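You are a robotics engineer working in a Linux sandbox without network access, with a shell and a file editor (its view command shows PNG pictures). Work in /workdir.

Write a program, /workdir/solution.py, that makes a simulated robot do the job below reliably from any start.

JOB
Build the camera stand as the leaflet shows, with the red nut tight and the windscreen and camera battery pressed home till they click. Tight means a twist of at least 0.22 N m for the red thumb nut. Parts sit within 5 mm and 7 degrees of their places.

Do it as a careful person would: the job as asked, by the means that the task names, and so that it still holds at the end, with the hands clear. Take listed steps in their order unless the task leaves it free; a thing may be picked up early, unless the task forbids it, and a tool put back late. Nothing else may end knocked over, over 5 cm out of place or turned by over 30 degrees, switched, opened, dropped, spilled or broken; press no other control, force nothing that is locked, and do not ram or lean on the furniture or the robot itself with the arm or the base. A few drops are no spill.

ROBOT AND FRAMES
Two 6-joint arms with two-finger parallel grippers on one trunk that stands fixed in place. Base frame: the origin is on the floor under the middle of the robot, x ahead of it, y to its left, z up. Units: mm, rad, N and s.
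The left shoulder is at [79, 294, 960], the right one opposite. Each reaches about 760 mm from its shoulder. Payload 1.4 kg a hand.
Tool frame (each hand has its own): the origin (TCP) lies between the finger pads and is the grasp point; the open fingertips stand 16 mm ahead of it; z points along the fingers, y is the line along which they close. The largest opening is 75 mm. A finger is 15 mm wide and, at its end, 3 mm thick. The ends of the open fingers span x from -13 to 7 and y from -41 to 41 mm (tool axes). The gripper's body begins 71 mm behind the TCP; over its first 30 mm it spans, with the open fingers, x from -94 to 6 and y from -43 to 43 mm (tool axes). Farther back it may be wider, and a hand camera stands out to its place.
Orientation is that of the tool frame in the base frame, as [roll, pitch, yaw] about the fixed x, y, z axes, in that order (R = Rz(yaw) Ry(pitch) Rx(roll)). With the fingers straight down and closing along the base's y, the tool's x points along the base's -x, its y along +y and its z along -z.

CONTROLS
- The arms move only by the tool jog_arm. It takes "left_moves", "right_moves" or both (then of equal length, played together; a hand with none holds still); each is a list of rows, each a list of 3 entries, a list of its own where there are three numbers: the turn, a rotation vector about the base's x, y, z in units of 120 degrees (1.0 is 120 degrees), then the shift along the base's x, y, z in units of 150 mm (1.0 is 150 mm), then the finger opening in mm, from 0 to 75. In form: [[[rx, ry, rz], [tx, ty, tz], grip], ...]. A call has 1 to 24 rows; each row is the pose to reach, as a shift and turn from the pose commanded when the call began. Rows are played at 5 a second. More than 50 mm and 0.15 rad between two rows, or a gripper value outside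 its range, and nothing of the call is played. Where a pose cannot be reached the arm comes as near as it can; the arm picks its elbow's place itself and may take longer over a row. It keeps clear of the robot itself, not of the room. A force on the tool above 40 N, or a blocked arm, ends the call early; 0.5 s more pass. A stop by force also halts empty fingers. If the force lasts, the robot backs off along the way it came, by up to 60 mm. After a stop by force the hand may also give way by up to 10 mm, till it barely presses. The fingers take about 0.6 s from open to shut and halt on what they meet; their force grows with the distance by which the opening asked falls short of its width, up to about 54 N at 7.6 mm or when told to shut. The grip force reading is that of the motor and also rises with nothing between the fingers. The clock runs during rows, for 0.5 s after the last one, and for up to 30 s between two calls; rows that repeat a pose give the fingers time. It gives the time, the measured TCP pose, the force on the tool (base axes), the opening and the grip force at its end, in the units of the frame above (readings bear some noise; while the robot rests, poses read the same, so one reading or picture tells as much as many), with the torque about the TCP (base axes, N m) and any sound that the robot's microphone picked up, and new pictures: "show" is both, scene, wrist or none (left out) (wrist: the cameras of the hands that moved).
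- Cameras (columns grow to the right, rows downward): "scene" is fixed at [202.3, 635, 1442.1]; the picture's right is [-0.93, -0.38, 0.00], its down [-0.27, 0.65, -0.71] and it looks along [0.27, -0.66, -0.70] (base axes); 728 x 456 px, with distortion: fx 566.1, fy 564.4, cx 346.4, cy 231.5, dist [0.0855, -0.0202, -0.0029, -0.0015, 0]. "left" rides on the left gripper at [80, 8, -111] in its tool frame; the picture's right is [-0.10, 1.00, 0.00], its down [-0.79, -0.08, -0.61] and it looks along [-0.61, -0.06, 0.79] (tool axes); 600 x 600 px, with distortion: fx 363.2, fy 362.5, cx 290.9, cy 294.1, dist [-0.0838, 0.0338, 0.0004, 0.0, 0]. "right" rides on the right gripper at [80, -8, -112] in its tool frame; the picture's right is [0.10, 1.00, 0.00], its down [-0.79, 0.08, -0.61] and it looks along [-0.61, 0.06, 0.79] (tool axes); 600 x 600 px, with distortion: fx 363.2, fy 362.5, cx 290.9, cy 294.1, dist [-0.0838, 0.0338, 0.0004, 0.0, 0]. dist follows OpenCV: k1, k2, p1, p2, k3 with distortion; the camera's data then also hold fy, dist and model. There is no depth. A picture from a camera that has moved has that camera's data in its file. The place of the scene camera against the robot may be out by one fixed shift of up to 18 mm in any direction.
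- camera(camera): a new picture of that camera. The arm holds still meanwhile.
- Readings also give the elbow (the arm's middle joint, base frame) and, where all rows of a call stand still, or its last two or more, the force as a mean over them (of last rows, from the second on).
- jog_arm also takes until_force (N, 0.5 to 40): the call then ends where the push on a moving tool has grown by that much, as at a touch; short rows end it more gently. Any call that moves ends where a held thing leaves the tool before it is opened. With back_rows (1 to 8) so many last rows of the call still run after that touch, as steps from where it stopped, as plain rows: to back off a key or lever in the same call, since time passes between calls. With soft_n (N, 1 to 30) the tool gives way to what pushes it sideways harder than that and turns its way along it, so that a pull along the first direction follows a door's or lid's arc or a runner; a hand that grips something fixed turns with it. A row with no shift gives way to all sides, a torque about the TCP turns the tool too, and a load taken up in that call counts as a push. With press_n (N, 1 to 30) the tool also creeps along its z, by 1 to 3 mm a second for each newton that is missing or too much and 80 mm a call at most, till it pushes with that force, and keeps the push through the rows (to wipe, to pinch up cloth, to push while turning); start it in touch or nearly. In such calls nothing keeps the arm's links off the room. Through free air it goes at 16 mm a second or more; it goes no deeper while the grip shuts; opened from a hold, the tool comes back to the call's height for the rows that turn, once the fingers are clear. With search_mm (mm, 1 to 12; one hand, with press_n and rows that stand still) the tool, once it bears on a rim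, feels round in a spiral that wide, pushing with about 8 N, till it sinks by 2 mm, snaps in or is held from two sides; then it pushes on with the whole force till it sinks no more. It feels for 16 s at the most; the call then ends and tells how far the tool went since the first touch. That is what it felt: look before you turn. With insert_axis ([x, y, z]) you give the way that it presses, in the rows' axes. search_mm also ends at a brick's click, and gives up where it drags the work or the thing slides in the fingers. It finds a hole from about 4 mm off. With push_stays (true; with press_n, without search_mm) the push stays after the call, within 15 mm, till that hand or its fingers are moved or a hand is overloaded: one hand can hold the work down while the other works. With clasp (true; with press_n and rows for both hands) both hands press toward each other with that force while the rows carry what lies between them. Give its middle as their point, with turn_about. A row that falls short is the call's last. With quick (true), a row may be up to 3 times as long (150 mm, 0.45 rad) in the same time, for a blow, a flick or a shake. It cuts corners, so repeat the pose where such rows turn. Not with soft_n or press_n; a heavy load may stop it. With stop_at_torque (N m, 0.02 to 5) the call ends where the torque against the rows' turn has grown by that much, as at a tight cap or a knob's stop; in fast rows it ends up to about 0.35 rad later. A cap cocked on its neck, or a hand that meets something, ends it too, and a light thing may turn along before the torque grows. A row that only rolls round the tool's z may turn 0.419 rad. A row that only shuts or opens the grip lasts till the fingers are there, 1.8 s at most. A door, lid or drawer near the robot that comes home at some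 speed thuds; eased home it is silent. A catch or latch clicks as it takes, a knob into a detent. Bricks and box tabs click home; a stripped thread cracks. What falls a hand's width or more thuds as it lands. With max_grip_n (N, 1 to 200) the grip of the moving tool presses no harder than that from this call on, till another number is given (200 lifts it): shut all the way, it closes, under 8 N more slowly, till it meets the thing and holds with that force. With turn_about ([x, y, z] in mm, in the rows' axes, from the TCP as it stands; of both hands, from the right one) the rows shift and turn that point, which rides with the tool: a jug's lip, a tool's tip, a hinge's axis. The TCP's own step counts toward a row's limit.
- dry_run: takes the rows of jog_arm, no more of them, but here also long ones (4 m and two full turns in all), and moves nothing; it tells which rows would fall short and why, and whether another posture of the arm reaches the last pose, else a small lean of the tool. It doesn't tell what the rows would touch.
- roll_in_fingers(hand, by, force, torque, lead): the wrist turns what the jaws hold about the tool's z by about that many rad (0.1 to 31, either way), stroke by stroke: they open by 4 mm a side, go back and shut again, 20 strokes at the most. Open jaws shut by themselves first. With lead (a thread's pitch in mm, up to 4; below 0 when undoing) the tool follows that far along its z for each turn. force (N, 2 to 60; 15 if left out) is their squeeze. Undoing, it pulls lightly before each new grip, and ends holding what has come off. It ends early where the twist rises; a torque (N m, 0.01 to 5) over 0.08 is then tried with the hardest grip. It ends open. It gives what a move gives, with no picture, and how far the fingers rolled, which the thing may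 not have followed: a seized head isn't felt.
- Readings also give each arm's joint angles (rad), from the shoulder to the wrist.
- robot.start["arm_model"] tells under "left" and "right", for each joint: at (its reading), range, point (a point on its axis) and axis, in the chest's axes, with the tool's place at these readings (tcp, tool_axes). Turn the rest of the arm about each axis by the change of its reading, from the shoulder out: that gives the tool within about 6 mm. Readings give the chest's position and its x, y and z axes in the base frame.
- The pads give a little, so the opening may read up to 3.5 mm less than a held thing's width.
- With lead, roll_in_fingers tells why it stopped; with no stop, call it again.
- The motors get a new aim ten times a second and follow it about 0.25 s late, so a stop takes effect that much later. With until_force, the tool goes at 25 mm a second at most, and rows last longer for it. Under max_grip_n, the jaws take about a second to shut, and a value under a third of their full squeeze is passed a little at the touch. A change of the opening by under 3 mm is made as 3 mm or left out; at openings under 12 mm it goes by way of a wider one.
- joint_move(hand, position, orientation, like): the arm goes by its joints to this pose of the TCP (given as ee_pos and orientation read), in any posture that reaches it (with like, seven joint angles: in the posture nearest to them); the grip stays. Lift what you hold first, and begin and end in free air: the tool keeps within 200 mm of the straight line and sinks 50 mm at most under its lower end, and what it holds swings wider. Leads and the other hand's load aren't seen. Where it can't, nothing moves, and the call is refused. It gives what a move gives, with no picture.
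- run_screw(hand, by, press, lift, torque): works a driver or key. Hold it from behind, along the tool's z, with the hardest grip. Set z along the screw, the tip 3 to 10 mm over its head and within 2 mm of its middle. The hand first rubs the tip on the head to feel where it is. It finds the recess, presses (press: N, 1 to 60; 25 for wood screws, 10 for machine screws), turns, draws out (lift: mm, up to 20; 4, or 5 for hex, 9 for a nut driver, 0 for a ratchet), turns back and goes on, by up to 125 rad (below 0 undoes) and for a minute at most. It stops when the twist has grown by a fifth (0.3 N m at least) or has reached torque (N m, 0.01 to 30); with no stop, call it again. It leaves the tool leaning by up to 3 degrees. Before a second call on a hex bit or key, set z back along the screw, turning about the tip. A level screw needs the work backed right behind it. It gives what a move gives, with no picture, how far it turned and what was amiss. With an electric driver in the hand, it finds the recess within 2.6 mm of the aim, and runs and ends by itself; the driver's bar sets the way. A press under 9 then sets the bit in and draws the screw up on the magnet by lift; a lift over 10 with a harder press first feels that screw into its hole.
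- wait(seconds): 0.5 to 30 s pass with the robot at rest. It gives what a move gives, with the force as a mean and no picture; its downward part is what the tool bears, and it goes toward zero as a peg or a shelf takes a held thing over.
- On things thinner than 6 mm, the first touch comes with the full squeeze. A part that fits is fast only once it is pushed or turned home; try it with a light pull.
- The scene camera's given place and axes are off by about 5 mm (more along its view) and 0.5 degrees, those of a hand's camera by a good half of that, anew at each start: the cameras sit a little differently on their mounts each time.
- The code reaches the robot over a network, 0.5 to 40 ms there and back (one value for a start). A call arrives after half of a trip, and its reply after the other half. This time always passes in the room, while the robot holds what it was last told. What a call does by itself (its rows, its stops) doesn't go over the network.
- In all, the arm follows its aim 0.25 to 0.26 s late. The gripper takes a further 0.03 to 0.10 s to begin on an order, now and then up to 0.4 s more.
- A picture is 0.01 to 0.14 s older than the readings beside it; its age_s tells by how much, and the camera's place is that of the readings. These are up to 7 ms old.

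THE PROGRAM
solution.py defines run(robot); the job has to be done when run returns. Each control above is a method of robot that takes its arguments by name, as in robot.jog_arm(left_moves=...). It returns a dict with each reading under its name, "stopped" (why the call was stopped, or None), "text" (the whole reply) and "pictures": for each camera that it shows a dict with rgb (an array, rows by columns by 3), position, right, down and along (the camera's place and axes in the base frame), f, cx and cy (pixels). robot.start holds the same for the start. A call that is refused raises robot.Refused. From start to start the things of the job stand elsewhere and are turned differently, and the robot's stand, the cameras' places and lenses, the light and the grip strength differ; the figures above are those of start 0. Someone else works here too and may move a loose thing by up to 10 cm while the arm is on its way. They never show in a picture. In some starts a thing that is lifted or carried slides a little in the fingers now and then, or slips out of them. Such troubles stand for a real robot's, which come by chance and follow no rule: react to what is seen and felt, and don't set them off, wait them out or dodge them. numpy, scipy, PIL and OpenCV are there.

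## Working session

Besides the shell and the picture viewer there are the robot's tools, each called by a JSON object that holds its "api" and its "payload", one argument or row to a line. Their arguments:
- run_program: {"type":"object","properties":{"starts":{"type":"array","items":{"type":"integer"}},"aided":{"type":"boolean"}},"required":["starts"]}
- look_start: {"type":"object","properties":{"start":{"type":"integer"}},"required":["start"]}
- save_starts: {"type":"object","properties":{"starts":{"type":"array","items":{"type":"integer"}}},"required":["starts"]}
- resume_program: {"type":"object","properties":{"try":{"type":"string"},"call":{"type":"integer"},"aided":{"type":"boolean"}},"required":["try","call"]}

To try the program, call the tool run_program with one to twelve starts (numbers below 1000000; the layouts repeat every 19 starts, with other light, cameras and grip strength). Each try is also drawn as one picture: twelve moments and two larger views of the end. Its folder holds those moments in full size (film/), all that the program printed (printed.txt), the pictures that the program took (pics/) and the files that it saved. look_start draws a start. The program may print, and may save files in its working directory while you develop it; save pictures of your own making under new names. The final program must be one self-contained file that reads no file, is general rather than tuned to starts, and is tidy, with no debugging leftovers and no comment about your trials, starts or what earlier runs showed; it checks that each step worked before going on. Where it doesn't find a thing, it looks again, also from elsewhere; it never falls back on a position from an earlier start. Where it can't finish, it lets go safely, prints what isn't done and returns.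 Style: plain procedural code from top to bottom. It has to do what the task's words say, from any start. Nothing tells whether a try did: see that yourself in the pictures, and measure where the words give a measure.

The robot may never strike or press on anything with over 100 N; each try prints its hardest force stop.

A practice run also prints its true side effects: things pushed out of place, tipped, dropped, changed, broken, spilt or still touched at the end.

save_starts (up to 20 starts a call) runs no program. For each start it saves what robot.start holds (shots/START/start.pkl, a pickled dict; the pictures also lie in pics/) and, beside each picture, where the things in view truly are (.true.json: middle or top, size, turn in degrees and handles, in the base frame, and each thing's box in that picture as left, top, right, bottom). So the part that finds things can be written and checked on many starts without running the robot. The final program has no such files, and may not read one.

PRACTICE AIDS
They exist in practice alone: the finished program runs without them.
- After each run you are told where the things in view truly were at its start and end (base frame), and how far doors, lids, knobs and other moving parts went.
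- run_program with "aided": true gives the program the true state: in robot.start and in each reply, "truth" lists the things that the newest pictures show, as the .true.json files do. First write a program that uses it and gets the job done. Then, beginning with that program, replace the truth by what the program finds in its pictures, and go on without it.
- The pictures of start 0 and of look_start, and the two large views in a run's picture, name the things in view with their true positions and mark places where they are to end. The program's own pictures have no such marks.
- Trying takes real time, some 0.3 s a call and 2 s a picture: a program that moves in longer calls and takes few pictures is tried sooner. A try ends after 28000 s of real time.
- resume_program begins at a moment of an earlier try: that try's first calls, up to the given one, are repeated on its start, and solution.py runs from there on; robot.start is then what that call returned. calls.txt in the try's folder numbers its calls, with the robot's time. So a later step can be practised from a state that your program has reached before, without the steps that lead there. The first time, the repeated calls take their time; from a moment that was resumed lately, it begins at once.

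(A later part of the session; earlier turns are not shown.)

```bash
cd /workdir && cat src/h_finding.py; sed -n 60,200p src/b_models.py
```

```text
# ---------------------------------------------------------------- finding the parts

WORK_AREA = (-200, 225, -480, 480)
LOOKOUTS = ((130, -100), (130, 130), (-110, 0), (-110, 200), (-120, -200), (40, 300), (40, -300), (-100, 380),
            (-100, -380), (170, -330))
LOW_THINGS = solid([box(-330, 330, -450, 450, 0, 70)])
HUES = {"red": (-6, 20), "orange": (-53, 15), "yellow": (-78, 13), "blue": (138, 25)}
PAST_THE_EDGE = box(-600, -186, -900, 900, -60, TABLE_TOP)
PLAIN = {"silver": 75, "white": 151}  # These are told from what lies round them, within so many pixels.
RESTING, HINTED = (3, 3, 2, 5, 5, 8), (1.5, 1.5, 2, 2, 2, 3)


def colour_map(V, colour):
    """From 1 where the picture has this colour to -1 where it has not."""
    if colour not in V.maps:
        r, g, b = np.log((V.rgb + 4) / (V.white + 4).astype(np.float32)).transpose(2, 0, 1)
        strength, light = np.hypot(r - g, b - g), np.maximum(np.maximum(r, g), b)
        if colour in HUES:
            hue, width = HUES[colour]
            off_hue = np.abs(np.degrees(np.arctan2(b - g, r - g)) - hue)
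            value = np.minimum((strength - 0.33) / 0.1, (width - off_hue) / 6)
        elif colour == "dark":
            value = np.minimum((-0.45 - light) / 0.15, (0.3 - strength) / 0.08)
        elif colour == "light":
            value = np.maximum((light + 0.6) / 0.12, (strength - 0.17) / 0.06)
        else:
            plate = region(V, KIT.pieces[2]) > 0
            usual = cv2.medianBlur(np.clip(80 * light * ~plate + 160, 0, 255).astype(np.uint8), PLAIN[colour])
            odd = light - (usual - 160.0) / 80
            odd = np.maximum(np.abs(odd) if colour == "silver" else odd,
                             cv2.medianBlur(np.uint8(100 * np.minimum(strength, 2)), 75) / 300)
            value = np.minimum((np.where(plate, (light + 0.95) / 3, odd) - 0.1) / 0.06, (0.25 - strength) / 0.08)
        V.maps[colour] = np.clip(value, -1, 1).astype(np.float32)
    return V.maps[colour]


def outline(V, piece, pose):
    """The outline of a convex piece in the picture, or None."""
    corners = np.vstack([piece["low"], piece["high"]]) if "low" in piece else piece["edges"][:, 0]
    points = carry(inv(lens_pose(V)) @ pose, corners)
    points = points[points[:, 2] > 20]
    return cv2.convexHull(np.round(project(V, points)).astype(np.int32)) if len(points) > 2 else None


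def region(V, piece):
    """1 where the picture shows a large fixed piece, else 0."""
    edge = np.concatenate([np.linspace(a, b, 12) for a, b in piece["edges"][:, :2]])
    image, polygon = np.zeros(V.rgb.shape[:2], np.float32), outline(V, dict(edges=edge[:, None]), np.eye(4))
    return image if polygon is None else cv2.fillConvexPoly(image, polygon, 1)


def unexplained(V, colour, others):
    """1 where the picture may show a part of this colour, 0 where something known stands."""
    mask = np.ones(V.rgb.shape[:2], np.float32)
    if colour not in HUES:
        plate = region(V, KIT.pieces[2])
        mask = (1 - region(V, PAST_THE_EDGE)) * (1 - region(V, LEAFLET.pieces[0])) * (1 - plate)
        mask = np.maximum(mask, cv2.erode(plate, np.ones((3, 3))) if colour in PLAIN else region(V, KIT.pieces[0]))
    known = [(p, np.eye(4)) for p in KIT.pieces[3:]]
    for piece, pose in known + [(p, body_pose(V, b)) for b in V.robot + others for p in b.shape.pieces]:
        polygon = outline(V, piece, pose) if "planes" in piece else None
        if polygon is not None:
            cv2.fillConvexPoly(mask, polygon, 0)
    return cv2.erode(mask, np.ones((5, 5)))


def figure(V, S, pose):
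    """The part as the view would show it: 1 for its colour, 2 for its patch; and where that cut-out lies."""
    eye = carry(inv(pose), lens_pose(V)[:3, 3])
    polygons = [(outline(V, p, pose), 1 if "planes" in p else 2) for p in S.pieces if p.get("colour") == S.colour
                or p.get("colour") == S.patch and (unit(eye - p["edges"][:, 0]) * p["edges"][:, 2]).sum(1).max() > 0.15]
    if any(polygon is None for polygon, _ in polygons):
        return None, None
    x, y, width, height = cv2.boundingRect(np.vstack([polygon for polygon, _ in polygons]))
    if max(width, height) > 900:
        return None, None
    drawing = np.zeros((height, width), np.uint8)
    for polygon, value in polygons:
        cv2.fillConvexPoly(drawing, polygon - (x, y), value)
    return drawing, np.array([x, y])


def cut_out(image, corner, shape_):
    return cv2.warpAffine(image, np.c_[np.eye(2), -corner], shape_[::-1], flags=cv2.INTER_NEAREST)


def colour_match(V, S, pose, mask):
    """For the part's body and its patch, the area (mm2) of the right colour less the rest; and the whole area."""
    drawing, corner = figure(V, S, pose)
    if drawing is None:
        return 0.0, 0.0, 0.0
    weight = cut_out(mask, corner, drawing.shape) * (np.linalg.norm(
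        carry(pose, S.middle) - lens_pose(V)[:3, 3]) / V.lens[0, 0]) ** 2
    return *((cut_out(colour_map(V, colour), corner, drawing.shape) * weight)[drawing == value].sum()
             for value, colour in ((1, S.colour), (2, S.patch))), weight[drawing > 0].sum()


def seeds(S, views, masks):
    """The places with most of the part's colour, each with the view that shows it best."""
    grid = level_grid(WORK_AREA, 5, carry(S.rests[0], S.core)[2])
    flat = grid.reshape(-1, 3)
    maps = [(sample(cv2.GaussianBlur((colour_map(V, S.colour) + 0.7) * mask, (0, 0), 9), pixels(V, flat))
             * in_sight(V, flat, [])).reshape(grid.shape[:2]) for V, mask in zip(views, masks)]
    total = np.sum(maps, 0) * ~within(TRAY_AREA, grid, -10) * np.where(grid[..., 0] > BOARD[1], 0.6, 1)
    for _ in range(5):
        k = np.unravel_index(total.argmax(), total.shape)
        if total[k] < 0.25:
            return
        total[np.linalg.norm(grid - grid[k], axis=2) < 45] = 0
        yield grid[k], int(np.argmax([m[k] / np.linalg.norm(lens_pose(V)[:3, 3] - grid[k]) ** 0.3
                                      for m, V in zip(maps, views)]))


def guesses(S, V, mask, seed):
    """For each side that the part can lie on, the ways in which its outline best covers its colour near a seed."""
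    evidence, level, spot, kept = colour_map(V, S.colour) * mask, float(ground(seed)), pixels(V, seed), []
    patch = np.maximum(evidence, colour_map(V, S.patch) * mask * 0.5)
    for rest in S.rests:
        found = []
        for yaw in range(0, 360, 10):
            pose = spin(Z, yaw) @ rest
            core = carry(pose, S.core)
            drawing, corner = figure(V, S, frame(on_level(V, spot, level + core[2])[0] - core) @ pose)
            if drawing is None:
                continue
            pad = max(drawing.shape) * 2 // 3
            window = np.add(drawing.shape, 2 * pad).tolist()
            stencils = ((np.float32(drawing == 1), evidence), (np.float32(drawing == 2), patch))
            match = sum(cv2.matchTemplate(cut_out(image, corner - pad, window), stencil, cv2.TM_CCORR)
                        for stencil, image in stencils if stencil.any())
            _, score, _, shift = cv2.minMaxLoc(match)
            there = on_level(V, spot + shift - pad, level + core[2])[0]
            found.append((score, frame(there - core + (ground(there) - level) * Z) @ pose))
        best = []
        for score, pose in sorted(found, key=lambda f: -f[0]):
            if len(best) < 4 and all(differ(S, pose, T, 15, 35) for _, T in best):
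                best.append((score, pose))
        kept += best
    return [pose for score, pose in kept if score > 0.4 * max(score for score, _ in kept)]


def nearest_turn(S, pose, aim):
    """Of the poses in which the part looks as in this one, the one turned most like aim."""
    best = max((pose @ T for T in S.turns), key=lambda T: np.trace(T[:3, :3].T @ aim[:3, :3]))
    if S.round:
        D = best[:3, :3].T @ aim[:3, :3]
        best = best @ spin(Z, np.degrees(np.arctan2(D[1, 0] - D[0, 1], D[0, 0] + D[1, 1])))
    return best


def offset(S, pose, aim):
    """How many mm and degrees a part is from where it should be."""
    pose = nearest_turn(S, pose, aim)
    return np.linalg.norm(carry(pose, S.middle) - carry(aim, S.middle)), size(apart(pose, aim))[1]


def twins(S, pose):
    """The other poses in which the part's coloured body fills the same room."""
    found = [pose]
    for T in S.twins:
        if all(differ(S, pose @ T, other, 6, 25) for other in found) and carry(pose @ T, S.corners)[:, 2].min() > -15:
            found.append(pose @ T)
    return found[1:]


def jostled(S, pose, seed):
    """Some poses near to this one."""
    core = frame(carry(pose, S.core))
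    steps = np.random.default_rng(seed).normal(size=(6, 6)) * [4, 4, 4, 0.1 + 0.08 * seed, 0.1 + 0.08 * seed, 0.2]
    return [nudge(core, step) @ inv(core) @ pose for step in steps]


def differ(S, A, B, mm, degrees):
    shift, angle = offset(S, A, B)
    return shift > mm or angle > degrees


def grounded(S, pose):
    """The pose, raised if need be till no corner lies under the ground."""
    corners = carry(pose, S.corners)
    return raised(pose, np.clip((ground(corners, -3) - corners[:, 2]).max(), 0, 4))


def is_borne(S, pose, others):
    """Whether a part could stay at this pose: it rests on something and cuts into nothing but a hole's walls."""
    points = carry(pose, S.skin)
    gaps = np.min([distance(F, points) for F in FIXTURES]
                  + [distance(b.shape, carry(inv(b.pose), points)) for b in others], 0)
    cuts = (points[:, 2] - ground(points, -3)).min() < -3 or gaps.min() < -3 and abs(pose[2, 2]) < 0.95
    feet = points[np.minimum(gaps, points[:, 2] - ground(points, 3)) < 3, :2].astype(np.float32)
    return not cuts and len(feet) > 0 and cv2.pointPolygonTest(cv2.convexHull(feet), carry(pose, S.core)[:2], True) > -6


def hollow_match(V, S, pose, others):
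    """For a part that is open at the bottom only: from 1 if the end in view fits that to -1 if it does not."""
    facing = unit(carry(inv(pose), lens_pose(V)[:3, 3]) - S.middle)[2]
    end = np.vstack([ring(radius, 24, 2 * S.middle[2] * (facing > 0)) for radius in range(1, 11)])
    blockers = [(b.shape, body_pose(V, b), 1) for b in [*V.robot, *others, body(KIT, np.eye(4))]]
    clear = in_sight(V, carry(pose, end), blockers)
    if abs(facing) < 0.45 or clear.mean() < 0.7:
        return 0
    light = np.log(sample(V.rgb, pixels(V, carry(pose, end[clear])))[:, 0] + 4)
    slope = np.c_[end[clear, :2], np.ones(len(light))]
    uneven = np.std(light - slope @ np.linalg.lstsq(slope, light, rcond=None)[0])
    return -np.sign(facing) * np.clip(2 * np.log(uneven / 0.105 + 1e-3), -1, 1)


def rate(S, pose, views, masks, others, spread=RESTING):
    """Fits a guess to the views that show it and tells how well it agrees with them."""
    used = [k for k, V in enumerate(views) if in_sight(V, carry(pose, S.skin[::20]), [
        (b.shape, body_pose(V, b), 0) for b in V.robot]).mean() > 0.3]
    b = body(S, pose, spread=spread)
    b.score, b.share, b.match, b.patch, b.area, b.seen, b.borne = -np.inf, 0, 0, 0, 0, 0, False
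    if used:
        settle([copy(views[k]) for k in used], [b], (4, 3, 3, 2, 1.5, 1, 1), [body(KIT, np.eye(4)), *others])
        match, b.patch, b.area = np.sum([colour_match(views[k], S, b.pose, masks[k]) for k in used], 0)
        usual_poses = [np.eye(4)] + [S.rests[0] @ T for T in S.turns]
        usual = any(np.abs(T[2, :3] - b.pose[2, :3]).max() < 0.5 for T in usual_poses)
        b.match, b.pose = (match + b.patch) / max(b.area, 1), grounded(S, b.pose)
        b.borne = is_borne(S, b.pose, others)
        b.score = (b.met - 0.38 * b.seen + match / (40 if S.colour in PLAIN else 12) + b.patch / 12
                   + (10 + 0.02 * b.seen) * (int(usual) + 2 * int(b.borne)))
    return b


def plausible(b):
    if distance(LEAFLET, carry(b.pose, b.shape.middle)[None])[0] < -3:
        return False
    if b.shape.colour in PLAIN:
        return (b.patch >= 0 and (b.area > 300 or b.spread == HINTED)
                and (b.seen > 50 and b.share > 0.68 if b.borne else b.seen > 150 and b.share > 0.85))
    return b.seen > 30 and any(b.share > share and b.match > match
                               for share, match in ((0.55, 0.25), (0.72, -0.3), (0.88, -0.6)))


def search(job, name, views, hints=()):
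    """All the ways in which the views allow the part to lie, the best first."""
    S, others = PARTS[name], things_as_seen(job, [], (name,))
    masks = [unexplained(V, S.colour, others) for V in views]

    def rated(poses, spread=RESTING):
        return sorted((rate(S, pose, views, masks, others, spread) for pose in poses), key=lambda b: -b.score)

    def improved(b):
        for again in range(3):
            if b.share > 0.4 and (b.share < 0.75 or not b.borne):
                b = max(b, *rated(jostled(S, b.pose, again)), key=lambda b: b.score)
        return b

    found = rated(hints, HINTED)
    found += map(improved, found[:1])
    for seed, k in seeds(S, views, masks):
        if any(plausible(b) and b.share > 0.72 and b.borne for b in found):
            break
        first = rated(guesses(S, views[k], masks[k], seed))
        for b in map(improved, first[:3]):
            found += [b, *rated(twins(S, b.pose))]
        found += first[3:]
    found = sorted(filter(plausible, found), key=lambda b: -b.score)
    return [b for k, b in enumerate(found) if all(differ(S, b.pose, o.pose, 6, 25) for o in found[:k])]


def holder_poses(S):
    return [frame(S.holder[:3]) @ T for T in about_z(4 if len(S.turns) == 1 else 1)] if S.holder else []


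def adopt(job, name, found):
    """Enters a part at its likeliest pose, along with the rival poses."""
    S, best = PARTS[name], found[0]
    job.things[name] = body(S, best.pose)
    job.things[name].rivals = ([(0, best.pose @ T) for T in flat_turns(2 * S.middle[2])[::2]] if S.hollow else
                               [(b.score, b.pose) for b in found])


def hunt(job, name, views=()):
    """Looks for a part where it was last seen and then all over the table, and makes sure from a second side."""
    if name in job.things:
        forget(job, name)
    S, views, hints, spots = PARTS[name], list(views), holder_poses(PARTS[name]), [np.r_[spot, 50] for spot in LOOKOUTS]
    if name in job.lost:
        last = carry(job.lost[name], S.middle)
        hints += [job.lost[name], raised(job.lost[name], ground(last) - carry(job.lost[name], S.corners)[:, 2].min())]
        spots = [np.r_[last[:2], min(last[2], 50)], *sorted(spots, key=lambda spot: np.linalg.norm(spot - last))]
        if is_due(job, name) and np.linalg.norm((last - carry(seat_of(job, name), S.middle))[:2]) < 40:
            hints += [raised(seat_of(job, name), height) @ spin(axis, lean) for height in np.arange(0, S.rim + 4, 5)
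                      for axis, lean in ((X, 0), (X, 8), (X, -8), (Y, 8), (Y, -8))]
            spots.insert(0, carry(seat_of(job, name), S.middle))
    for spot in spots:
        job.things["unknown"] = body(LOW_THINGS, np.eye(4))
        try:
            views.append(look_at(job, square(20, 20, spot[2], spot), (300, 350, 400, 250),
                                 from_above if spot[2] <= 50 else aslant))
            found = search(job, name, views, hints)
            if found:
                adopt(job, name, found)
                sight = unit(lens_pose(views[-1])[:3, 3] - carry(found[0].pose, S.middle))
                views.append(look_at(job, carry(found[0].pose, S.skin[::40]), (250, 300, 350),
                                     lambda back: aslant(back) + 3 * np.abs(back @ sight - 0.75), (name,)))
                found = search(job, name, views, [b.pose for b in found[:3]] + hints)
                if found:
                    return adopt(job, name, found)
        except Trouble as trouble:
            print(f"while looking for the {name}: {trouble}")
        finally:
            del job.things["unknown"]
        job.things.pop(name, None)
    raise Trouble(f"the {name} is not to be found")
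    painted(mark(rect(*GREEN, PLATE_TOP), Z), "green", 3),
    painted(box(*BOARD, TABLE_TOP, 0), None, 8),
    painted(box(*PLATE, 0, PLATE_TOP), "dark", 4),
    *socket(8.8, 4.2, PLATE_TOP, 33.3, LAMP_SOCKET),
    *socket(16.8, 10.3, PLATE_TOP, 43.3, POST_SOCKET),
    painted(drum(12.95, PLATE_TOP, 33.4, MIC_SOCKET), "dark"),
    mouth(ring(10.2, 20, 33.4, MIC_SOCKET), ring(8.1, 20, 31.3, MIC_SOCKET)),
    painted(block(17.8, 17.8, 0, 25.5, (105, 175)), "dark", 2.5),
    painted(block(11.9, 11.9, 0, 25.6, (105, -180)), "dark", 2.5),
    painted(drum(13.9, 0, 25, (120, -270)), "dark", 2.5),
    painted(block(7.9, 31.9, 0, 15.8, (30, -255)), "dark", 2.5),
    painted(block(19, 19, 0, 22.6, (-90, -165)), "dark", 2.5),
    painted(block(9.5, 16.5, 0, 10, (-90, -250)), "dark", 2.5)])
FIXTURES = [solid([p]) for p in KIT.pieces[3:] if "planes" in p]
LEAFLET = solid([prism(rect(193, 420, -260, 260, TABLE_TOP), rect(385, 420, -260, 260, 268))])
TRAY_AREA = (185, 400, 225, 530)
TRAY = solid([box(*TRAY_AREA, TABLE_TOP, 45)])


def within(area, points, grow=0.0):
    x, y = points[..., 0], points[..., 1]
    return (x > area[0] - grow) & (x < area[1] + grow) & (y > area[2] - grow) & (y < area[3] + grow)


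def level_grid(area, step, height):
    return np.stack(np.meshgrid(np.arange(area[0], area[1], step), np.arange(area[2], area[3], step), float(height)),
                    -1)[:, :, 0]


def ground(points, grow=0.0):
    """Height of the plate, the board or the table under the points."""
    return np.where(within(PLATE, points, grow), PLATE_TOP, np.where(within(BOARD, points, grow), 0, TABLE_TOP))


# ---------------------------------------------------------------- the parts, each as it stands in the stand

def lamp_pieces():
    head = [box(-4.7, 11, -30.8, 30.8, 64.5, 103.7), box(-12, -4.7, -30.8, 30.8, 64.5, 67)]
    for s in (1, -1):
        head += [box(-12, -4.7, s * 27.7, s * 30.8, 67, 104), box(-12, -8.8, s * 24, s * 27.7, 67, 104)]
    return [painted(p, "dark") for p in head] + [
        painted(block(4, 4, 0, 64.5), "silver"), painted(mark(upright(-4.7, 26.5, 68.7, 101), -X), "light")]


def arm_pieces():
    pieces = [box(-54, 16, -16, 16, 0, 14.6), block(26, 26, 0, 14.6, (-80, 0))]
    for a, b in ((1, 1), (1, -1), (-1, 1), (-1, -1)):
        pieces += [box(-80 + a * 20.7, -80 + a * 23.2, b * 13.5, b * 23.2, 14.6, 20.8),
                   box(-80 + a * 13.5, -80 + a * 20.7, b * 20.7, b * 23.2, 14.6, 20.8)]
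    holes = [mark(outline, normal) for z, normal in ((14.6, Z), (0, -Z))
             for outline in (square(6.1, 6.1, z), ring(13.4, 24, z, (-80, 0)))]
    return [painted(p, "blue") for p in pieces] + holes


def part(pieces, colour, turns, rests, grips, **more):
    """A part looks the same after each of its turns, and can lie with any of its rests' sides down.

    A grip is a point between the fingertips, the axis along which they close, the width there and a cost.
    """
    S = shape(pieces)
    S.colour, S.turns, S.grips, S.skin = colour, turns, grips, skin(pieces, 4)
    S.rests = [lying(S, down) for down in rests]
    core = solid([p for p in pieces if p.get("colour") == colour])
    S.core, sides = core.middle, np.ptp(core.corners, axis=0)
    S.twins = [frame(S.core, R) @ frame(-S.core) for R in Rotation.create_group("O").as_matrix()
               if np.abs(np.abs(R @ sides) / sides - 1).max() < 0.15]
    vars(S).update(round=len(turns) > 8, firm=len(rests), holder=None, telltale=-X, squeeze=200, give=0, slack=0,
                   rim=more["depth"], push=8, clicks=False, hollow=False, facings=1, patch="light", play=(3.5, 5.5))
    vars(S).update(more)
    return S


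def lying(S, down):
    """The pose of a part that lies with this side down and its middle over the origin."""
    down = unit(np.asarray(down, float))
    T = frame(R=Rotation.align_vectors([-Z], [down])[0].as_matrix())
    return frame(-carry(T, S.middle) * [1, 1, 0] - carry(T, S.corners)[:, 2].min() * Z) @ T


def about_z(count):
    return [spin(Z, 360 * k / count) for k in range(count)]


def flat_turns(height):
    over = frame(height * Z) @ spin(X, 180)
    return about_z(2) + [T @ over for T in about_z(2)]


PARTS = {
    "lamp": part(
        lamp_pieces(), "dark", about_z(1), (-X, X, Y, -Y, Z),
        [((0, 0, 84), Y, 62, 0), ((0, 0, 94), Y, 62, 0.3), ((-0.5, 23, 84), X, 23, 1), ((-0.5, -23, 84), X, 23, 1),
         ((3.1, 0, 92), X, 15.7, 0.6), ((3, 19, 84), Z, 39.5, 0.8), ((3, -19, 84), Z, 39.5, 0.8),
         ((0, 0, 45), Y, 8, 0.6), ((0, 0, 45), X, 8, 0.6), ((0, 0, 22), Y, 8, 1.2), ((0, 0, 22), X, 8, 1.2)],
        holder=(105, -180, 0, 26), base="kit", seat=frame((*LAMP_SOCKET, PLATE_TOP)), depth=26.3, facings=2),
    "diffuser": part(
        [painted(block(1.5, 27.5, 0, 51), "white")], "white", flat_turns(51),
        [X, Y, Z] + [X + slope * axis for slope in (0.4, 1, 3) for axis in (Y, Z)],
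        [((0, y, z), X, 3, 0.3 + abs(y) / 60) for y in (-17, 0, 17) for z in (42, 9)]
        + [((0, 0, z), Y, 55, 0.5) for z in (44, 25.5, 7)] + [((0, y, 25.5), Z, 51, 0.7) for y in (-18, 0, 18)],
        holder=(30, -255, 0, 16), base="lamp", seat=frame((-8.2, 0, 67)), depth=37, slack=12, squeeze=20, firm=0,
        play=(4, 8)),
    "microphone": part(
        [painted(drum(8, 0, 88), "silver"), painted(band(8, 73, 88), "dark"),
         painted(prism(ring(8, 20, 88), ring(6, 20, 90)), "silver")], "silver", about_z(24), (X, -Z),
        [((0, 0, z), Y, 16, cost) for z, cost in ((58, 0), (74, 0.3), (35, 0.3), (14, 0.8))],
        holder=(120, -270, 0, 25), base="kit", seat=frame((*MIC_SOCKET, PLATE_TOP)), depth=26.4, patch="dark", firm=1),
    "windscreen": part(
        [painted(drum(15, 0, 38, sides=24), "orange")], "orange", about_z(24), (X, -Z, Z),
        [((0, 0, 22), Y, 30, 0), ((0, 0, 30), Y, 30, 0.5), ((0, 0, 9), Y, 30, 0.8), ((-5, 0, 19), Z, 38, 1.2)],
        base="microphone", seat=frame((0, 0, 65)), depth=23, slack=2, squeeze=8, give=6, telltale=Z, clicks=True,
        hollow=True),
    "post": part(
        [painted(block(10, 10, 0, 160.3), "silver"), painted(block(6, 6, 160.3, 173), "silver"),
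         painted(drum(2.85, 173, 188, sides=12), "silver")], "silver", about_z(4), (X, -Z),
        [((0, 0, z), Y, 20, cost) for z, cost in ((95, 0), (120, 0.2), (145, 0.5), (70, 0.2), (35, 0.8))],
        holder=(105, 175, 0, 26), base="kit", seat=frame((*POST_SOCKET, PLATE_TOP)), depth=36.3, firm=1),
    "arm": part(
        arm_pieces(), "blue", about_z(1), (-Z, Z, (-0.1, 1, 0), (-0.1, -1, 0)),
        [((x, 0, 9), Y, 32, cost) for x, cost in ((-15, 0), (-33, 0.2), (3, 0.3))]
        + [((-80, 0, 9), Y, 52, 1.2), ((-25, 0, 7.3), Z, 14.6, 1)],
        base="post", seat=frame((0, 0, 160.3)), depth=28, rim=12.7, play=(7.5, 8)),
    "nut": part(
        [painted(drum(16.6, 8, 22), "red"), painted(drum(8.8, 0, 8, sides=16), "dark")],
        "red", about_z(24), (-Z, Z, X),
        [((0, 0, 15), X, 33, 0), ((0, 0, 13), Z, 22, 1)],
        base="post", seat=frame((0, 0, 174.8)), depth=13.2, slack=5.5, play=(8.5, 8)),
    "camera": part(
        [painted(block(20, 20, 22, 58), "dark"), painted(drum(12, 0, 22), "dark"),
         mouth(square(7.4, 14.4, 58), square(5.9, 12.9, 56.5)),
         painted(mark(upright(-20, 16.3, 30.5, 54.2), -X), "light")],
        "dark", about_z(1), (-Z, Z, X, -X, Y, -Y),
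        [((0, 0, 40), Y, 40, 0), ((0, 0, 40), X, 40, 0.1), ((0, 0, 48), Y, 40, 0.4), ((0, 0, 48), X, 40, 0.5),
         ((0, 0, 10), Y, 24, 1), ((0, 0, 10), X, 24, 1)],
        holder=(-90, -165, 2, 23), base="arm", seat=frame((-80, 0, -7.2)), depth=22, facings=4),
    "battery": part(
        [painted(block(5.5, 12.5, 0, 33), "yellow")], "yellow", flat_turns(33), (X, Y, Z),
        [((x, 0, z), Y, 25, 0.2 * abs(x) / 4 + (z > 25) * 0.3) for x in (-4, 0, 4) for z in (22, 27)]
        + [((4, 0, 16.5), Z, 33, 0.6), ((0, 0, 24), X, 11, 0.2)],
        holder=(-90, -250, 0, 10), base="camera", seat=frame((0, 0, 39)), depth=19, slack=2, push=28, clicks=True),
}
```

```bash
cd /workdir && grep -nE "put_in|misfit|sink|shake|TROUBLE|let_go|take|DONE|hunt|lean" runs/043_start90/log.txt | sed -n 1,70p | cut -c1-170; cat ms4.py
```

```text
13:[18 46s] take lamp right w39.5 slant[0. 0. 0.]0 p[  31.9 -158.8   21.9] tilt31 az24 grasp [  9.7 -22.8  84. ] [-0.9  0.5  0. ]
17:[27 90s] let_go F [0.  0.2 0.7] slack (0.9 -0.0 -1.1|0.3 -0.2 -0.1)
19:[29 93s] hunt lamp
25:[33 102s] take lamp right w8.0 slant[0. 0. 0.]0 p[ -16.1 -259.2   20.7] tilt14 az86 grasp [ 7.4  0.  43. ] [-1.   0.   0.3]
30:[42 120s] take lamp left w62.0 slant[0. 0. 0.]0 p[-153.9 -125.5  159.3] tilt83 az-76 grasp [-1.3  0.  86.3] [ 0.5  0.  -0.9]
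33:[52 139s] put_in lamp p[59.7 76.1 92.3] tilt30 az-0
35:[58 154s] misfit 31.3 (4.2 2.2 -9.5|0.4 -1.7 0.3) F [0.5 0.1 0.1]
38:[62 159s] misfit 31.3 (-0.5 0.9 0.2|0.2 0.1 0.2) F [-4.8  2.2 -0.3]
41:[66 164s] misfit 31.3 (-0.3 -0.0 -0.6|-0.2 0.1 -0.0) F [0.6 0.  1.3]
42:[69 171s] sink 3 reached 0.3 (0.0 0.0 0.3|0.2 0.0 0.0) F [-0.2  0.1  3.3]
44:[71 171s] misfit 0 (-0.4 -0.5 -0.4|-0.3 0.2 -0.2) F [-0.2  0.1  3.3]
45:[71 171s] let_go F [-0.2  0.1  3.3] slack (1.2 0.0 -0.8|-0.1 -0.3 0.2)
48:[75 174s] DONE lamp offset 0.5 mm 0.7 deg
51:[77 184s] take diffuser left w55.0 slant[0. 0. 0.]0 p[  18.7 -254.9   50.5] tilt60 az-0 grasp [-11.    0.   50.3] [ 0.9  0.  -0.5]
54:[85 196s] put_in diffuser p[ 42.1  76.2 125. ] tilt54 az0
56:[90 206s] misfit 42 (1.8 0.5 -15.6|0.7 -4.1 2.3) F [-1.1 -0.1  1.2]
59:[94 212s] misfit 42 (-0.8 0.2 -0.1|0.6 0.0 2.3) F [ 0.3 -0.1  1.9]
62:[97 215s] misfit 42 (-0.9 -0.1 -0.0|0.4 4.2 2.1) F [-0.8  0.2  1.5]
65:[100 218s] misfit 42 (3.0 0.0 -1.5|-0.2 -8.2 -0.7) F [-1.3  0.9  1.7]
66:[102 221s]   lean 2 tip [ 53.6  77.1 110.2] F [-3.1  1.3  3. ]
67:[103 223s] shake 2 slack (-6.4 0.5 -6.4|0.1 2.2 -0.5) F [ 1.9 -0.8  2. ]
68:[104 228s]   lean 2 tip [ 47.6  76.9 105.8] F [ 0.   1.2 -0.1]
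69:[105 230s]   lean 2 tip [ 48.6  76.5 100.3] F [-1.1  0.8  5. ]
70:[106 232s]   lean 2 tip [49.6 77.  96.9] F [-2.5  1.   6. ]
71:[107 233s]   lean 2 tip [50.6 77.8 94.4] F [-4.1  0.6  7.6]
72:[108 234s]   lean 2 tip [50.7 77.7 92.1] F [-3.8  0.9  8.3]
73:[109 236s]   lean 4 tip [50.8 78.3 90.2] F [-4.5  0.4  8.7]
74:[111 239s] sink 11 reached 4.8 (-0.6 3.0 6.5|0.6 9.5 1.5) F [-5.1  3.2 -0.1]
76:[113 239s] misfit 0 (2.4 -4.3 -4.1|-1.2 -3.2 -5.4) F [-5.1  3.2 -0.1]
77:[113 239s] let_go F [-5.1  3.2 -0.1] slack (-0.5 0.1 0.1|-0.1 0.0 -0.1)
79:[117 242s] TROUBLE mount:2481 mount:2337 Trouble('the diffuser does not sit in its place')
81:[119 244s] hunt diffuser
87:[126 292s] take diffuser right w51.0 slant[0. 0. 0.]0 p[42.7 53.7 99.1] tilt90 az37 grasp [11.  24.4 25.5] [-0.9 -0.5  0. ]
92:[137 321s] take diffuser left w3.0 slant[0. 0. 0.]0 p[-173.7 -314.5  134.4] tilt61 az-73 grasp [ 0.  -5.4  3.6] [0.  0.7 0.7]
94:[142 332s] TROUBLE mount:2481 mount:2330 bring_home:2252 regrasp:1986 hand_over:1951 take:1832 Trouble('the left hand met something on its way to the diffuser')
98:[152 384s] let_go F [-3.3 -2.8  8.2] slack (0.9 -3.6 -10.9|-3.0 -0.8 0.5)
99:[154 387s] hunt diffuser
105:[158 396s] take diffuser right w55.0 slant[0. 0. 0.]0 p[ -11.1 -228.1   21.6] tilt11 az5 grasp [2.6 0.  7.7] [-1.   0.  -0.3]
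110:[167 432s] take diffuser left w55.0 slant[0. 0. 0.]0 p[-104.1 -301.5  108.2] tilt58 az-88 grasp [-3.9  0.  50.7] [ 0.5  0.  -0.9]
113:[177 451s] put_in diffuser p[ 50.6  76.3 122.7] tilt30 az-1
115:[181 461s] misfit 42 (2.3 0.1 -11.7|-0.5 -2.6 0.5) F [ 5.3 -2.   0.1]
118:[186 469s] misfit 42 (-0.1 -0.4 -1.1|-0.9 -0.5 -0.6) F [-1.3 -0.4  1.4]
119:[190 477s] sink 4 reached 10.3 (0.3 0.2 10.4|0.9 0.6 0.6) F [ 0.6 -0.6  2. ]
121:[192 477s] misfit 0 (-7.1 0.7 -5.2|0.1 -10.5 0.6) F [ 0.6 -0.6  2. ]
122:[192 477s] let_go F [ 0.6 -0.6  2. ] slack (1.0 -0.5 -1.5|0.0 -0.1 -0.3)
124:[196 482s] hunt diffuser
130:[204 510s] TROUBLE mount:2481 mount:2337 Trouble('the diffuser does not sit in its place')
132:[206 514s] hunt diffuser
138:[210 522s] take diffuser left w55.0 slant[0. 0. 0.]0 p[ 29.9 160.   22.9] tilt15 az-66 grasp [7.4 0.  5. ] [-1.   0.   0.3]
141:[217 539s] put_in diffuser p[ 47.5  76.7 120.5] tilt75 az-2
143:[222 553s] misfit 42 (-0.5 1.6 -14.8|0.6 -1.2 -1.0) F [-1.   0.7  1.9]
146:[227 562s] misfit 42 (1.8 0.0 -0.2|-0.0 -2.4 -1.3) F [-1.2 -0.8  2.8]
149:[230 565s] misfit 42 (-0.1 -0.2 0.3|-0.2 -0.1 0.9) F [-1.6  0.5  2.1]
150:[233 572s] sink 3 reached 12.6 (0.2 0.2 12.6|0.3 0.2 -0.9) F [-2.8  0.4  2.9]
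152:[235 572s] misfit 0 (-4.0 0.4 -12.0|0.3 6.0 0.8) F [-2.8  0.4  2.9]
153:[235 572s] let_go F [-2.8  0.4  2.9] slack (-0.3 -0.3 0.7|-0.0 -0.5 -0.5)
155:[239 576s] hunt diffuser
160:[244 596s] TROUBLE mount:2481 mount:2337 Trouble('the diffuser does not sit in its place')
162:[246 598s] hunt diffuser
168:[250 605s] take diffuser left w51.0 slant[-0.  0. -0.]-4 p[-31.   76.5  19.6] tilt31 az-9 grasp [ 11.  -24.3  25.5] [-0.9  0.5  0. ]
173:[260 649s] take diffuser right w3.0 slant[0. 0. 0.]0 p[-144.4   93.1  130.6] tilt85 az83 grasp [ 0.  29.3  5.7] [-0.  -1.   0.3]
176:[270 668s] put_in diffuser p[ 52.8  49.  117.1] tilt74 az88
178:[274 677s] misfit 42 (-0.8 6.9 -16.2|-0.1 0.4 -0.1) F [-0.4 -0.3  1.9]
181:[279 686s] misfit 42 (0.2 0.3 -1.2|-0.1 0.2 0.0) F [-11.7  -7.8   0.8]
182:[282 693s] sink 3 reached 12.1 (-0.8 -0.3 12.0|0.1 -0.2 -0.0) F [-6.6 -4.5  1.5]
184:[284 693s] misfit 0 (0.4 -0.0 -12.0|0.6 -0.2 0.2) F [-6.6 -4.5  1.5]
185:[284 693s] let_go F [-6.6 -4.5  1.5] slack (1.9 -0.3 -1.1|0.3 -0.1 -0.1)
188:[288 697s] hunt diffuser
201:[317 899s] TROUBLE mount:2481 mount:2330 bring_home:2251 put_in:2136 inspect:2109 hunt:1448 Trouble('the diffuser is not to be found')
203:[319 915s] hunt diffuser
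import sys,glob,re,collections
D=collections.defaultdict(list)
for run in sys.argv[1:]:
    for d in sorted(glob.glob(f'runs/{run}*/log.txt')):
        prev=''
        for l in open(d):
            if ' misfit ' in l and 'TROUBLE' not in l:
                m=re.findall(r'([a-z]{3,}) (\d\.\d\d)/(\d+)',prev)
                if len(m)==2: D[m[0][0]+'>'+m[1][0][:3]].append((float(m[0][1]),int(m[0][2]),d.split('/')[1].replace('_start',':')))
            prev=l
for n in D: print(n,len(D[n]),sorted(D[n])[:9])
```

```bash
cd /workdir && cat ed.py && cat src/g_looking.py | sed -n 60,166p && python ms4.py 037 042 043 035 033 | cut -c1-330
```

```text
def sub(f,*pairs):
    f='/workdir/'+f;s=open(f).read()
    for a,b in zip(pairs[::2],pairs[1::2]):
        assert s.count(a)==1,(f,a,s.count(a));s=s.replace(a,b)
    open(f,'w').write(s)
def cut(f,a,b,new):
    f='/workdir/'+f;s=open(f).read();i=s.index(a);j=s.index(b,i) if b else len(s);open(f,'w').write(s[:i]+new+s[j:])
        V = best
    board = BOARD_POINTS[in_sight(V, BOARD_POINTS, [(b.shape, body_pose(V, b), 3) for b in V.robot + others])]
    if len(board) > 40 or hand.white is None:
        hand.white = np.median(sample(V.rgb, pixels(V, board)) if len(board) else V.rgb.reshape(-1, 3), 0)
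    V.white = hand.white
    return V


def viewpoint(job, hand, points, distances, cost=None, skip=(), keep_off=()):
    """A tool pose from which the hand's camera sees the points.

    The cost rates the directions toward the camera; the arm keeps off the given solids as well as it can.
    """
    target = points.mean(0)
    headings, rolls = np.radians(np.arange(0, 360, 15)), np.radians(np.arange(0, 360, 30))
    heading, rise, span, roll = (a.ravel() for a in np.meshgrid(
        headings, np.radians([12, 25, 40, 55, 70]), distances, rolls))
    back = np.c_[np.cos(rise) * np.cos(heading), np.cos(rise) * np.sin(heading), np.sin(rise)]
    level = unit(np.cross(Z, back))
    right = np.cos(roll)[:, None] * level + np.sin(roll)[:, None] * np.cross(back, level)
    lenses = np.tile(np.eye(4), (len(back), 1, 1))
    lenses[:, :3, :3] = np.stack([right, np.cross(right, back), -back], 2) @ np.array([X, np.cross(GAZE, X), GAZE])
    lenses[:, :3, 3] = target + span[:, None] * back
    poses = lenses @ inv(hand.mount)
    q = postures_for(hand, poses)
    costs = (0.15 * np.linalg.norm(q - posture(hand), axis=1) + 3 * np.maximum(0, 0.35 - leeway(q))
             + 0.004 * np.abs(span - distances[0]) + (0 if cost is None else cost(back)))
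    for T in hand.shunned:
        costs += 2.5 * alike(poses, T, 80, 25)
    order = np.argsort(costs)
    order = order[leeway(q[order]) > 0.1]
    solids, screens = obstacles(job, hand), obstacles(job, hand, (*skip, "unknown"))
    best = np.inf, None
    for batch in np.array_split(order, len(order) // 60 + 1):
        if not len(batch) or costs[batch[0]] > best[0]:
            break
        spare = clearance(hand, q[batch], keep_off, WIDEST)
        fits = (spare > -2) & (clearance(hand, q[batch], solids, WIDEST, load_skin(job, hand)) > 20)
        for k, crowding in zip(batch[fits], np.maximum(0, 20 - spare[fits])):
            eye = lenses[k, :3, 3]
            covered = np.any([hidden(S, carry(inv(T), points), carry(inv(T), eye), 0) for S, T in screens], 0)
            best = min(best, (costs[k] + 3 * covered.mean() + 0.05 * crowding, poses[k]), key=lambda choice: choice[0])
    if best[1] is None:
        raise Trouble(f"the {hand.name} camera finds no place to look from")
    return best[1]


def from_above(back):
    return 3 * (1 - back[:, 2])


def aslant(back):
    return 3 * np.abs(back[:, 2] - 0.65)


def look_at(job, points, distances, cost, skip=()):
    """Looks at points with the hand on their side of the table."""
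    hand = job.hands["left" if carry(kit_pose(job.hands["left"]), points.mean(0))[1] > 0 else "right"]
    park(job, job.hands[OTHER[hand.name]])
    travel(job, hand, viewpoint(job, hand, points, distances, cost, skip), WIDEST)
    return look(job, hand)


def greenness(V):
    r, g, b = V.rgb.transpose(2, 0, 1)
    return np.clip((g - np.maximum(r, b)) / (g + 15), 0, 0.25)


def fit_plate(job, hand, V):
    """Finds the kit from the plate's green patch in this view, and learns the arm's errors from it."""
    V.tool, V.mount = tool_pose(hand), hand.mount
    green = greenness(V)
    outlines = cv2.findContours((green > 0.11).astype(np.uint8), cv2.RETR_EXTERNAL, cv2.CHAIN_APPROX_NONE)[0]
    patch = shape([*KIT.pieces[:1], painted(box(*PLATE, 0, PLATE_TOP), None, 1000)])
    for outline in sorted(outlines, key=cv2.contourArea, reverse=True)[:2]:
        middle, sides, angle = cv2.minAreaRect(on_level(V, outline[:, 0], PLATE_TOP)[:, :2].astype(np.float32))
        if not (85 < min(sides) < 140 and 150 < max(sides) < 220):
            continue
        heading = (angle + (90 if sides[0] > sides[1] else 0) + 90) % 180 - 90
        trial = copy(hand)
        trial.kit = kit_pose(hand) @ frame((*middle, 0)) @ spin(Z, heading) @ frame((-np.mean(GREEN[:2]), 0, 0))
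        rough = copy(V)
        rough.tone = cv2.merge([200 * green] * 3)
        expect(trial, rough)
        settle([rough], [body(patch, np.eye(4))], (20, 15, 10, 6, 4, 3, 2, 1.5),
               [body(gripper(hand.width, True), np.eye(4), hand.name)])
        learn(trial, rough)
        job.hands[hand.name] = trial
        fitted = look(job, trial, V)
        if fitted.share > 0.6:
            return fitted
        job.hands[hand.name] = hand
    return None


def find_kit(job, name):
    """Lets one hand look over the table till it has the plate well in view."""
    for x, y in ((0, 0), (0, 0), (0, 130), (0, -130), (-90, 0), (90, 0), (0, 250), (0, -250)):
        hand = job.hands[name]
        patch = carry(frame((x - 20, y, PLATE_TOP)), square(50, 80, 0))
        travel(job, hand, viewpoint(job, hand, patch, (400, 450), from_above), WIDEST)
        V = snap(job, hand)
        fit_mount(hand, V)
        V = fit_plate(job, hand, V)
        if V:
            return V
    raise Trouble("the stand plate is not to be found")
lamp>dif 171 [(0.15, 740, '043:90'), (0.17, 733, '043:90'), (0.18, 565, '043:90'), (0.2, 578, '043:90'), (0.21, 736, '043:90'), (0.22, 563, '043:90'), (0.27, 564, '043:90'), (0.28, 565, '043:90'), (0.3, 511, '043:90')]
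microphone>win 169 [(0.0, 0, '033:41'), (0.82, 361, '033:47'), (0.83, 252, '033:47'), (0.83, 305, '037:65'), (0.83, 327, '042:87'), (0.84, 91, '033:49'), (0.84, 308, '033:48'), (0.85, 310, '035:58'), (0.85, 314, '033:45')]
post>arm 139 [(0.78, 249, '035:58'), (0.8, 118, '043:91'), (0.81, 230, '043:91'), (0.82, 217, '043:91'), (0.83, 507, '042:87'), (0.84, 231, '043:91'), (0.84, 509, '042:87'), (0.84, 526, '042:87'), (0.86, 310, '035:53')]
post>nut 138 [(0.77, 238, '033:42'), (0.78, 191, '033:42'), (0.78, 227, '033:42'), (0.84, 338, '035:57'), (0.84, 364, '037:66'), (0.86, 401, '037:66'), (0.87, 348, '035:57'), (0.88, 286, '042:87'), (0.88, 319, '037:63')]
arm>cam 142 [(0.79, 848, '033:42'), (0.81, 577, '033:41'), (0.81, 988, '037:72'), (0.81, 1030, '033:42'), (0.82, 1003, '042:87'), (0.82, 1063, '042:87'), (0.83, 671, '033:49'), (0.83, 876, '037:63'), (0.83, 897, '037:73')]
camera>bat 155 [(0.52, 388, '035:57'), (0.53, 398, '035:57'), (0.53, 560, '035:57'), (0.53, 563, '035:57'), (0.54, 384, '035:57'), (0.54, 387, '035:57'), (0.54, 430, '035:57'), (0.54, 465, '035:57'), (0.54, 566, '035:57')]
```

```bash
cd /workdir && cat ms.py ms2.py ms3.py | head -70; python --version
```

```text
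"""ms.py PART RUN... : misfit sequences per insertion"""
import sys,glob,re
part=sys.argv[1]
for run in sys.argv[2:]:
    for d in sorted(glob.glob(f'runs/{run}*/log.txt')):
        cur=None;out='';w=''
        for l in open(d):
            m=re.search(r'take (\w+) (\w)\w+ w([\d.]+)',l)
            if m and m[1]==part: w=m[2]+m[3][:-2]
            m=re.search(r'put_in (\w+) .*tilt(\d+) az(\S+)',l)
            if m:
                cur=m[1]
                if cur==part: out+=f' [{w} t{m[2]} a{m[3]}]'
            if cur!=part: continue
            m=re.search(r'misfit (\S+) \((\S+) (\S+) (\S+)\|(\S+) (\S+) (\S+)\)',l)
            if m: out+=' %s%.1f,%.1f/%.0f,%.0f'%('=' if m[1]=='0' else '',float(m[2]),float(m[3]),float(m[6]),float(m[7]))
            if ' shake ' in l: out+=' S'
            m=re.search(r'sink (\d+) reached (\S+)',l)
            if m: out+=f' v{m[1]}'
            if 'TROUBLE' in l: out+=' T!'
            if 'DONE' in l: cur=None
        print(d.split('/')[1].replace('_start',':'),out[:230])
import sys,glob,re,collections
from lib import *
D=collections.defaultdict(list);L=collections.defaultdict(list)
for run in sys.argv[1:]:
    for d in sorted(glob.glob(f'runs/{run}*/log.txt')):
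        cur=None;last=None
        for l in open(d):
            m=re.search(r'put_in (\w+)',l)
            if m and 'TROUBLE' not in l: cur=m[1]
            m=re.search(r'misfit (\S+) \((\S+) (\S+) (\S+)\|(\S+) (\S+) (\S+)\)',l)
            if m:
                s=np.array([float(x) for x in m.groups()[1:]]);tag=d.split('/')[1].replace('_start',':')
                if m[1]=='0':
                    mid=s[:3]+np.cross(np.radians(s[3:]),[0,0,PARTS[cur].depth*.7]);D[cur].append((round(float(np.hypot(*mid[:2])),1),round(float(mid[1]),1),round(float(np.linalg.norm(s[3:]))),tag))
                else: last=max(np.hypot(*s[:2]),abs(s[2])/4,np.linalg.norm(s[3:])/2),tag
            if ' sink ' in l: L[cur].append((round(float(last[0]),1),last[1]))
for n in D: print(n,len(D[n]),sorted(D[n])[::-1][:5]);print('    last line-up',sorted(L[n])[::-1][:5])
import sys,glob,re,collections
for run in sys.argv[1:]:
    for d in sorted(glob.glob(f'runs/{run}*/log.txt')):
        cur=None;seq=[];first=None
        for l in open(d):
            m=re.search(r'put_in (\w+)',l)
            if m and 'TROUBLE' not in l: cur=m[1]
            if 'misfit' in l: seq=[];first=None
            m=re.search(r'lean (\d+) tip \[\s*(\S+)\s+(\S+)\s+(\S+?)\s*\] F \[.* (\S+?)\s*\]',l)
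            if m:
                p=[float(x) for x in m.groups()[1:4]];first=first or p;seq.append('%.0f,%.0f,%.0f(%.0f)'%(p[0]-first[0],p[1]-first[1],p[2]-first[2],float(m[5])))
            if ' shake ' in l: seq.append('S')
            m=re.search(r'sink (\d+) reached (\S+)',l)
            if m and ('S' in seq or cur=='diffuser' and seq): print(d.split('/')[1].replace('_start',':'),cur[:4],' '.join(seq)[:150],'->',m[2])
Python 3.13.15
```

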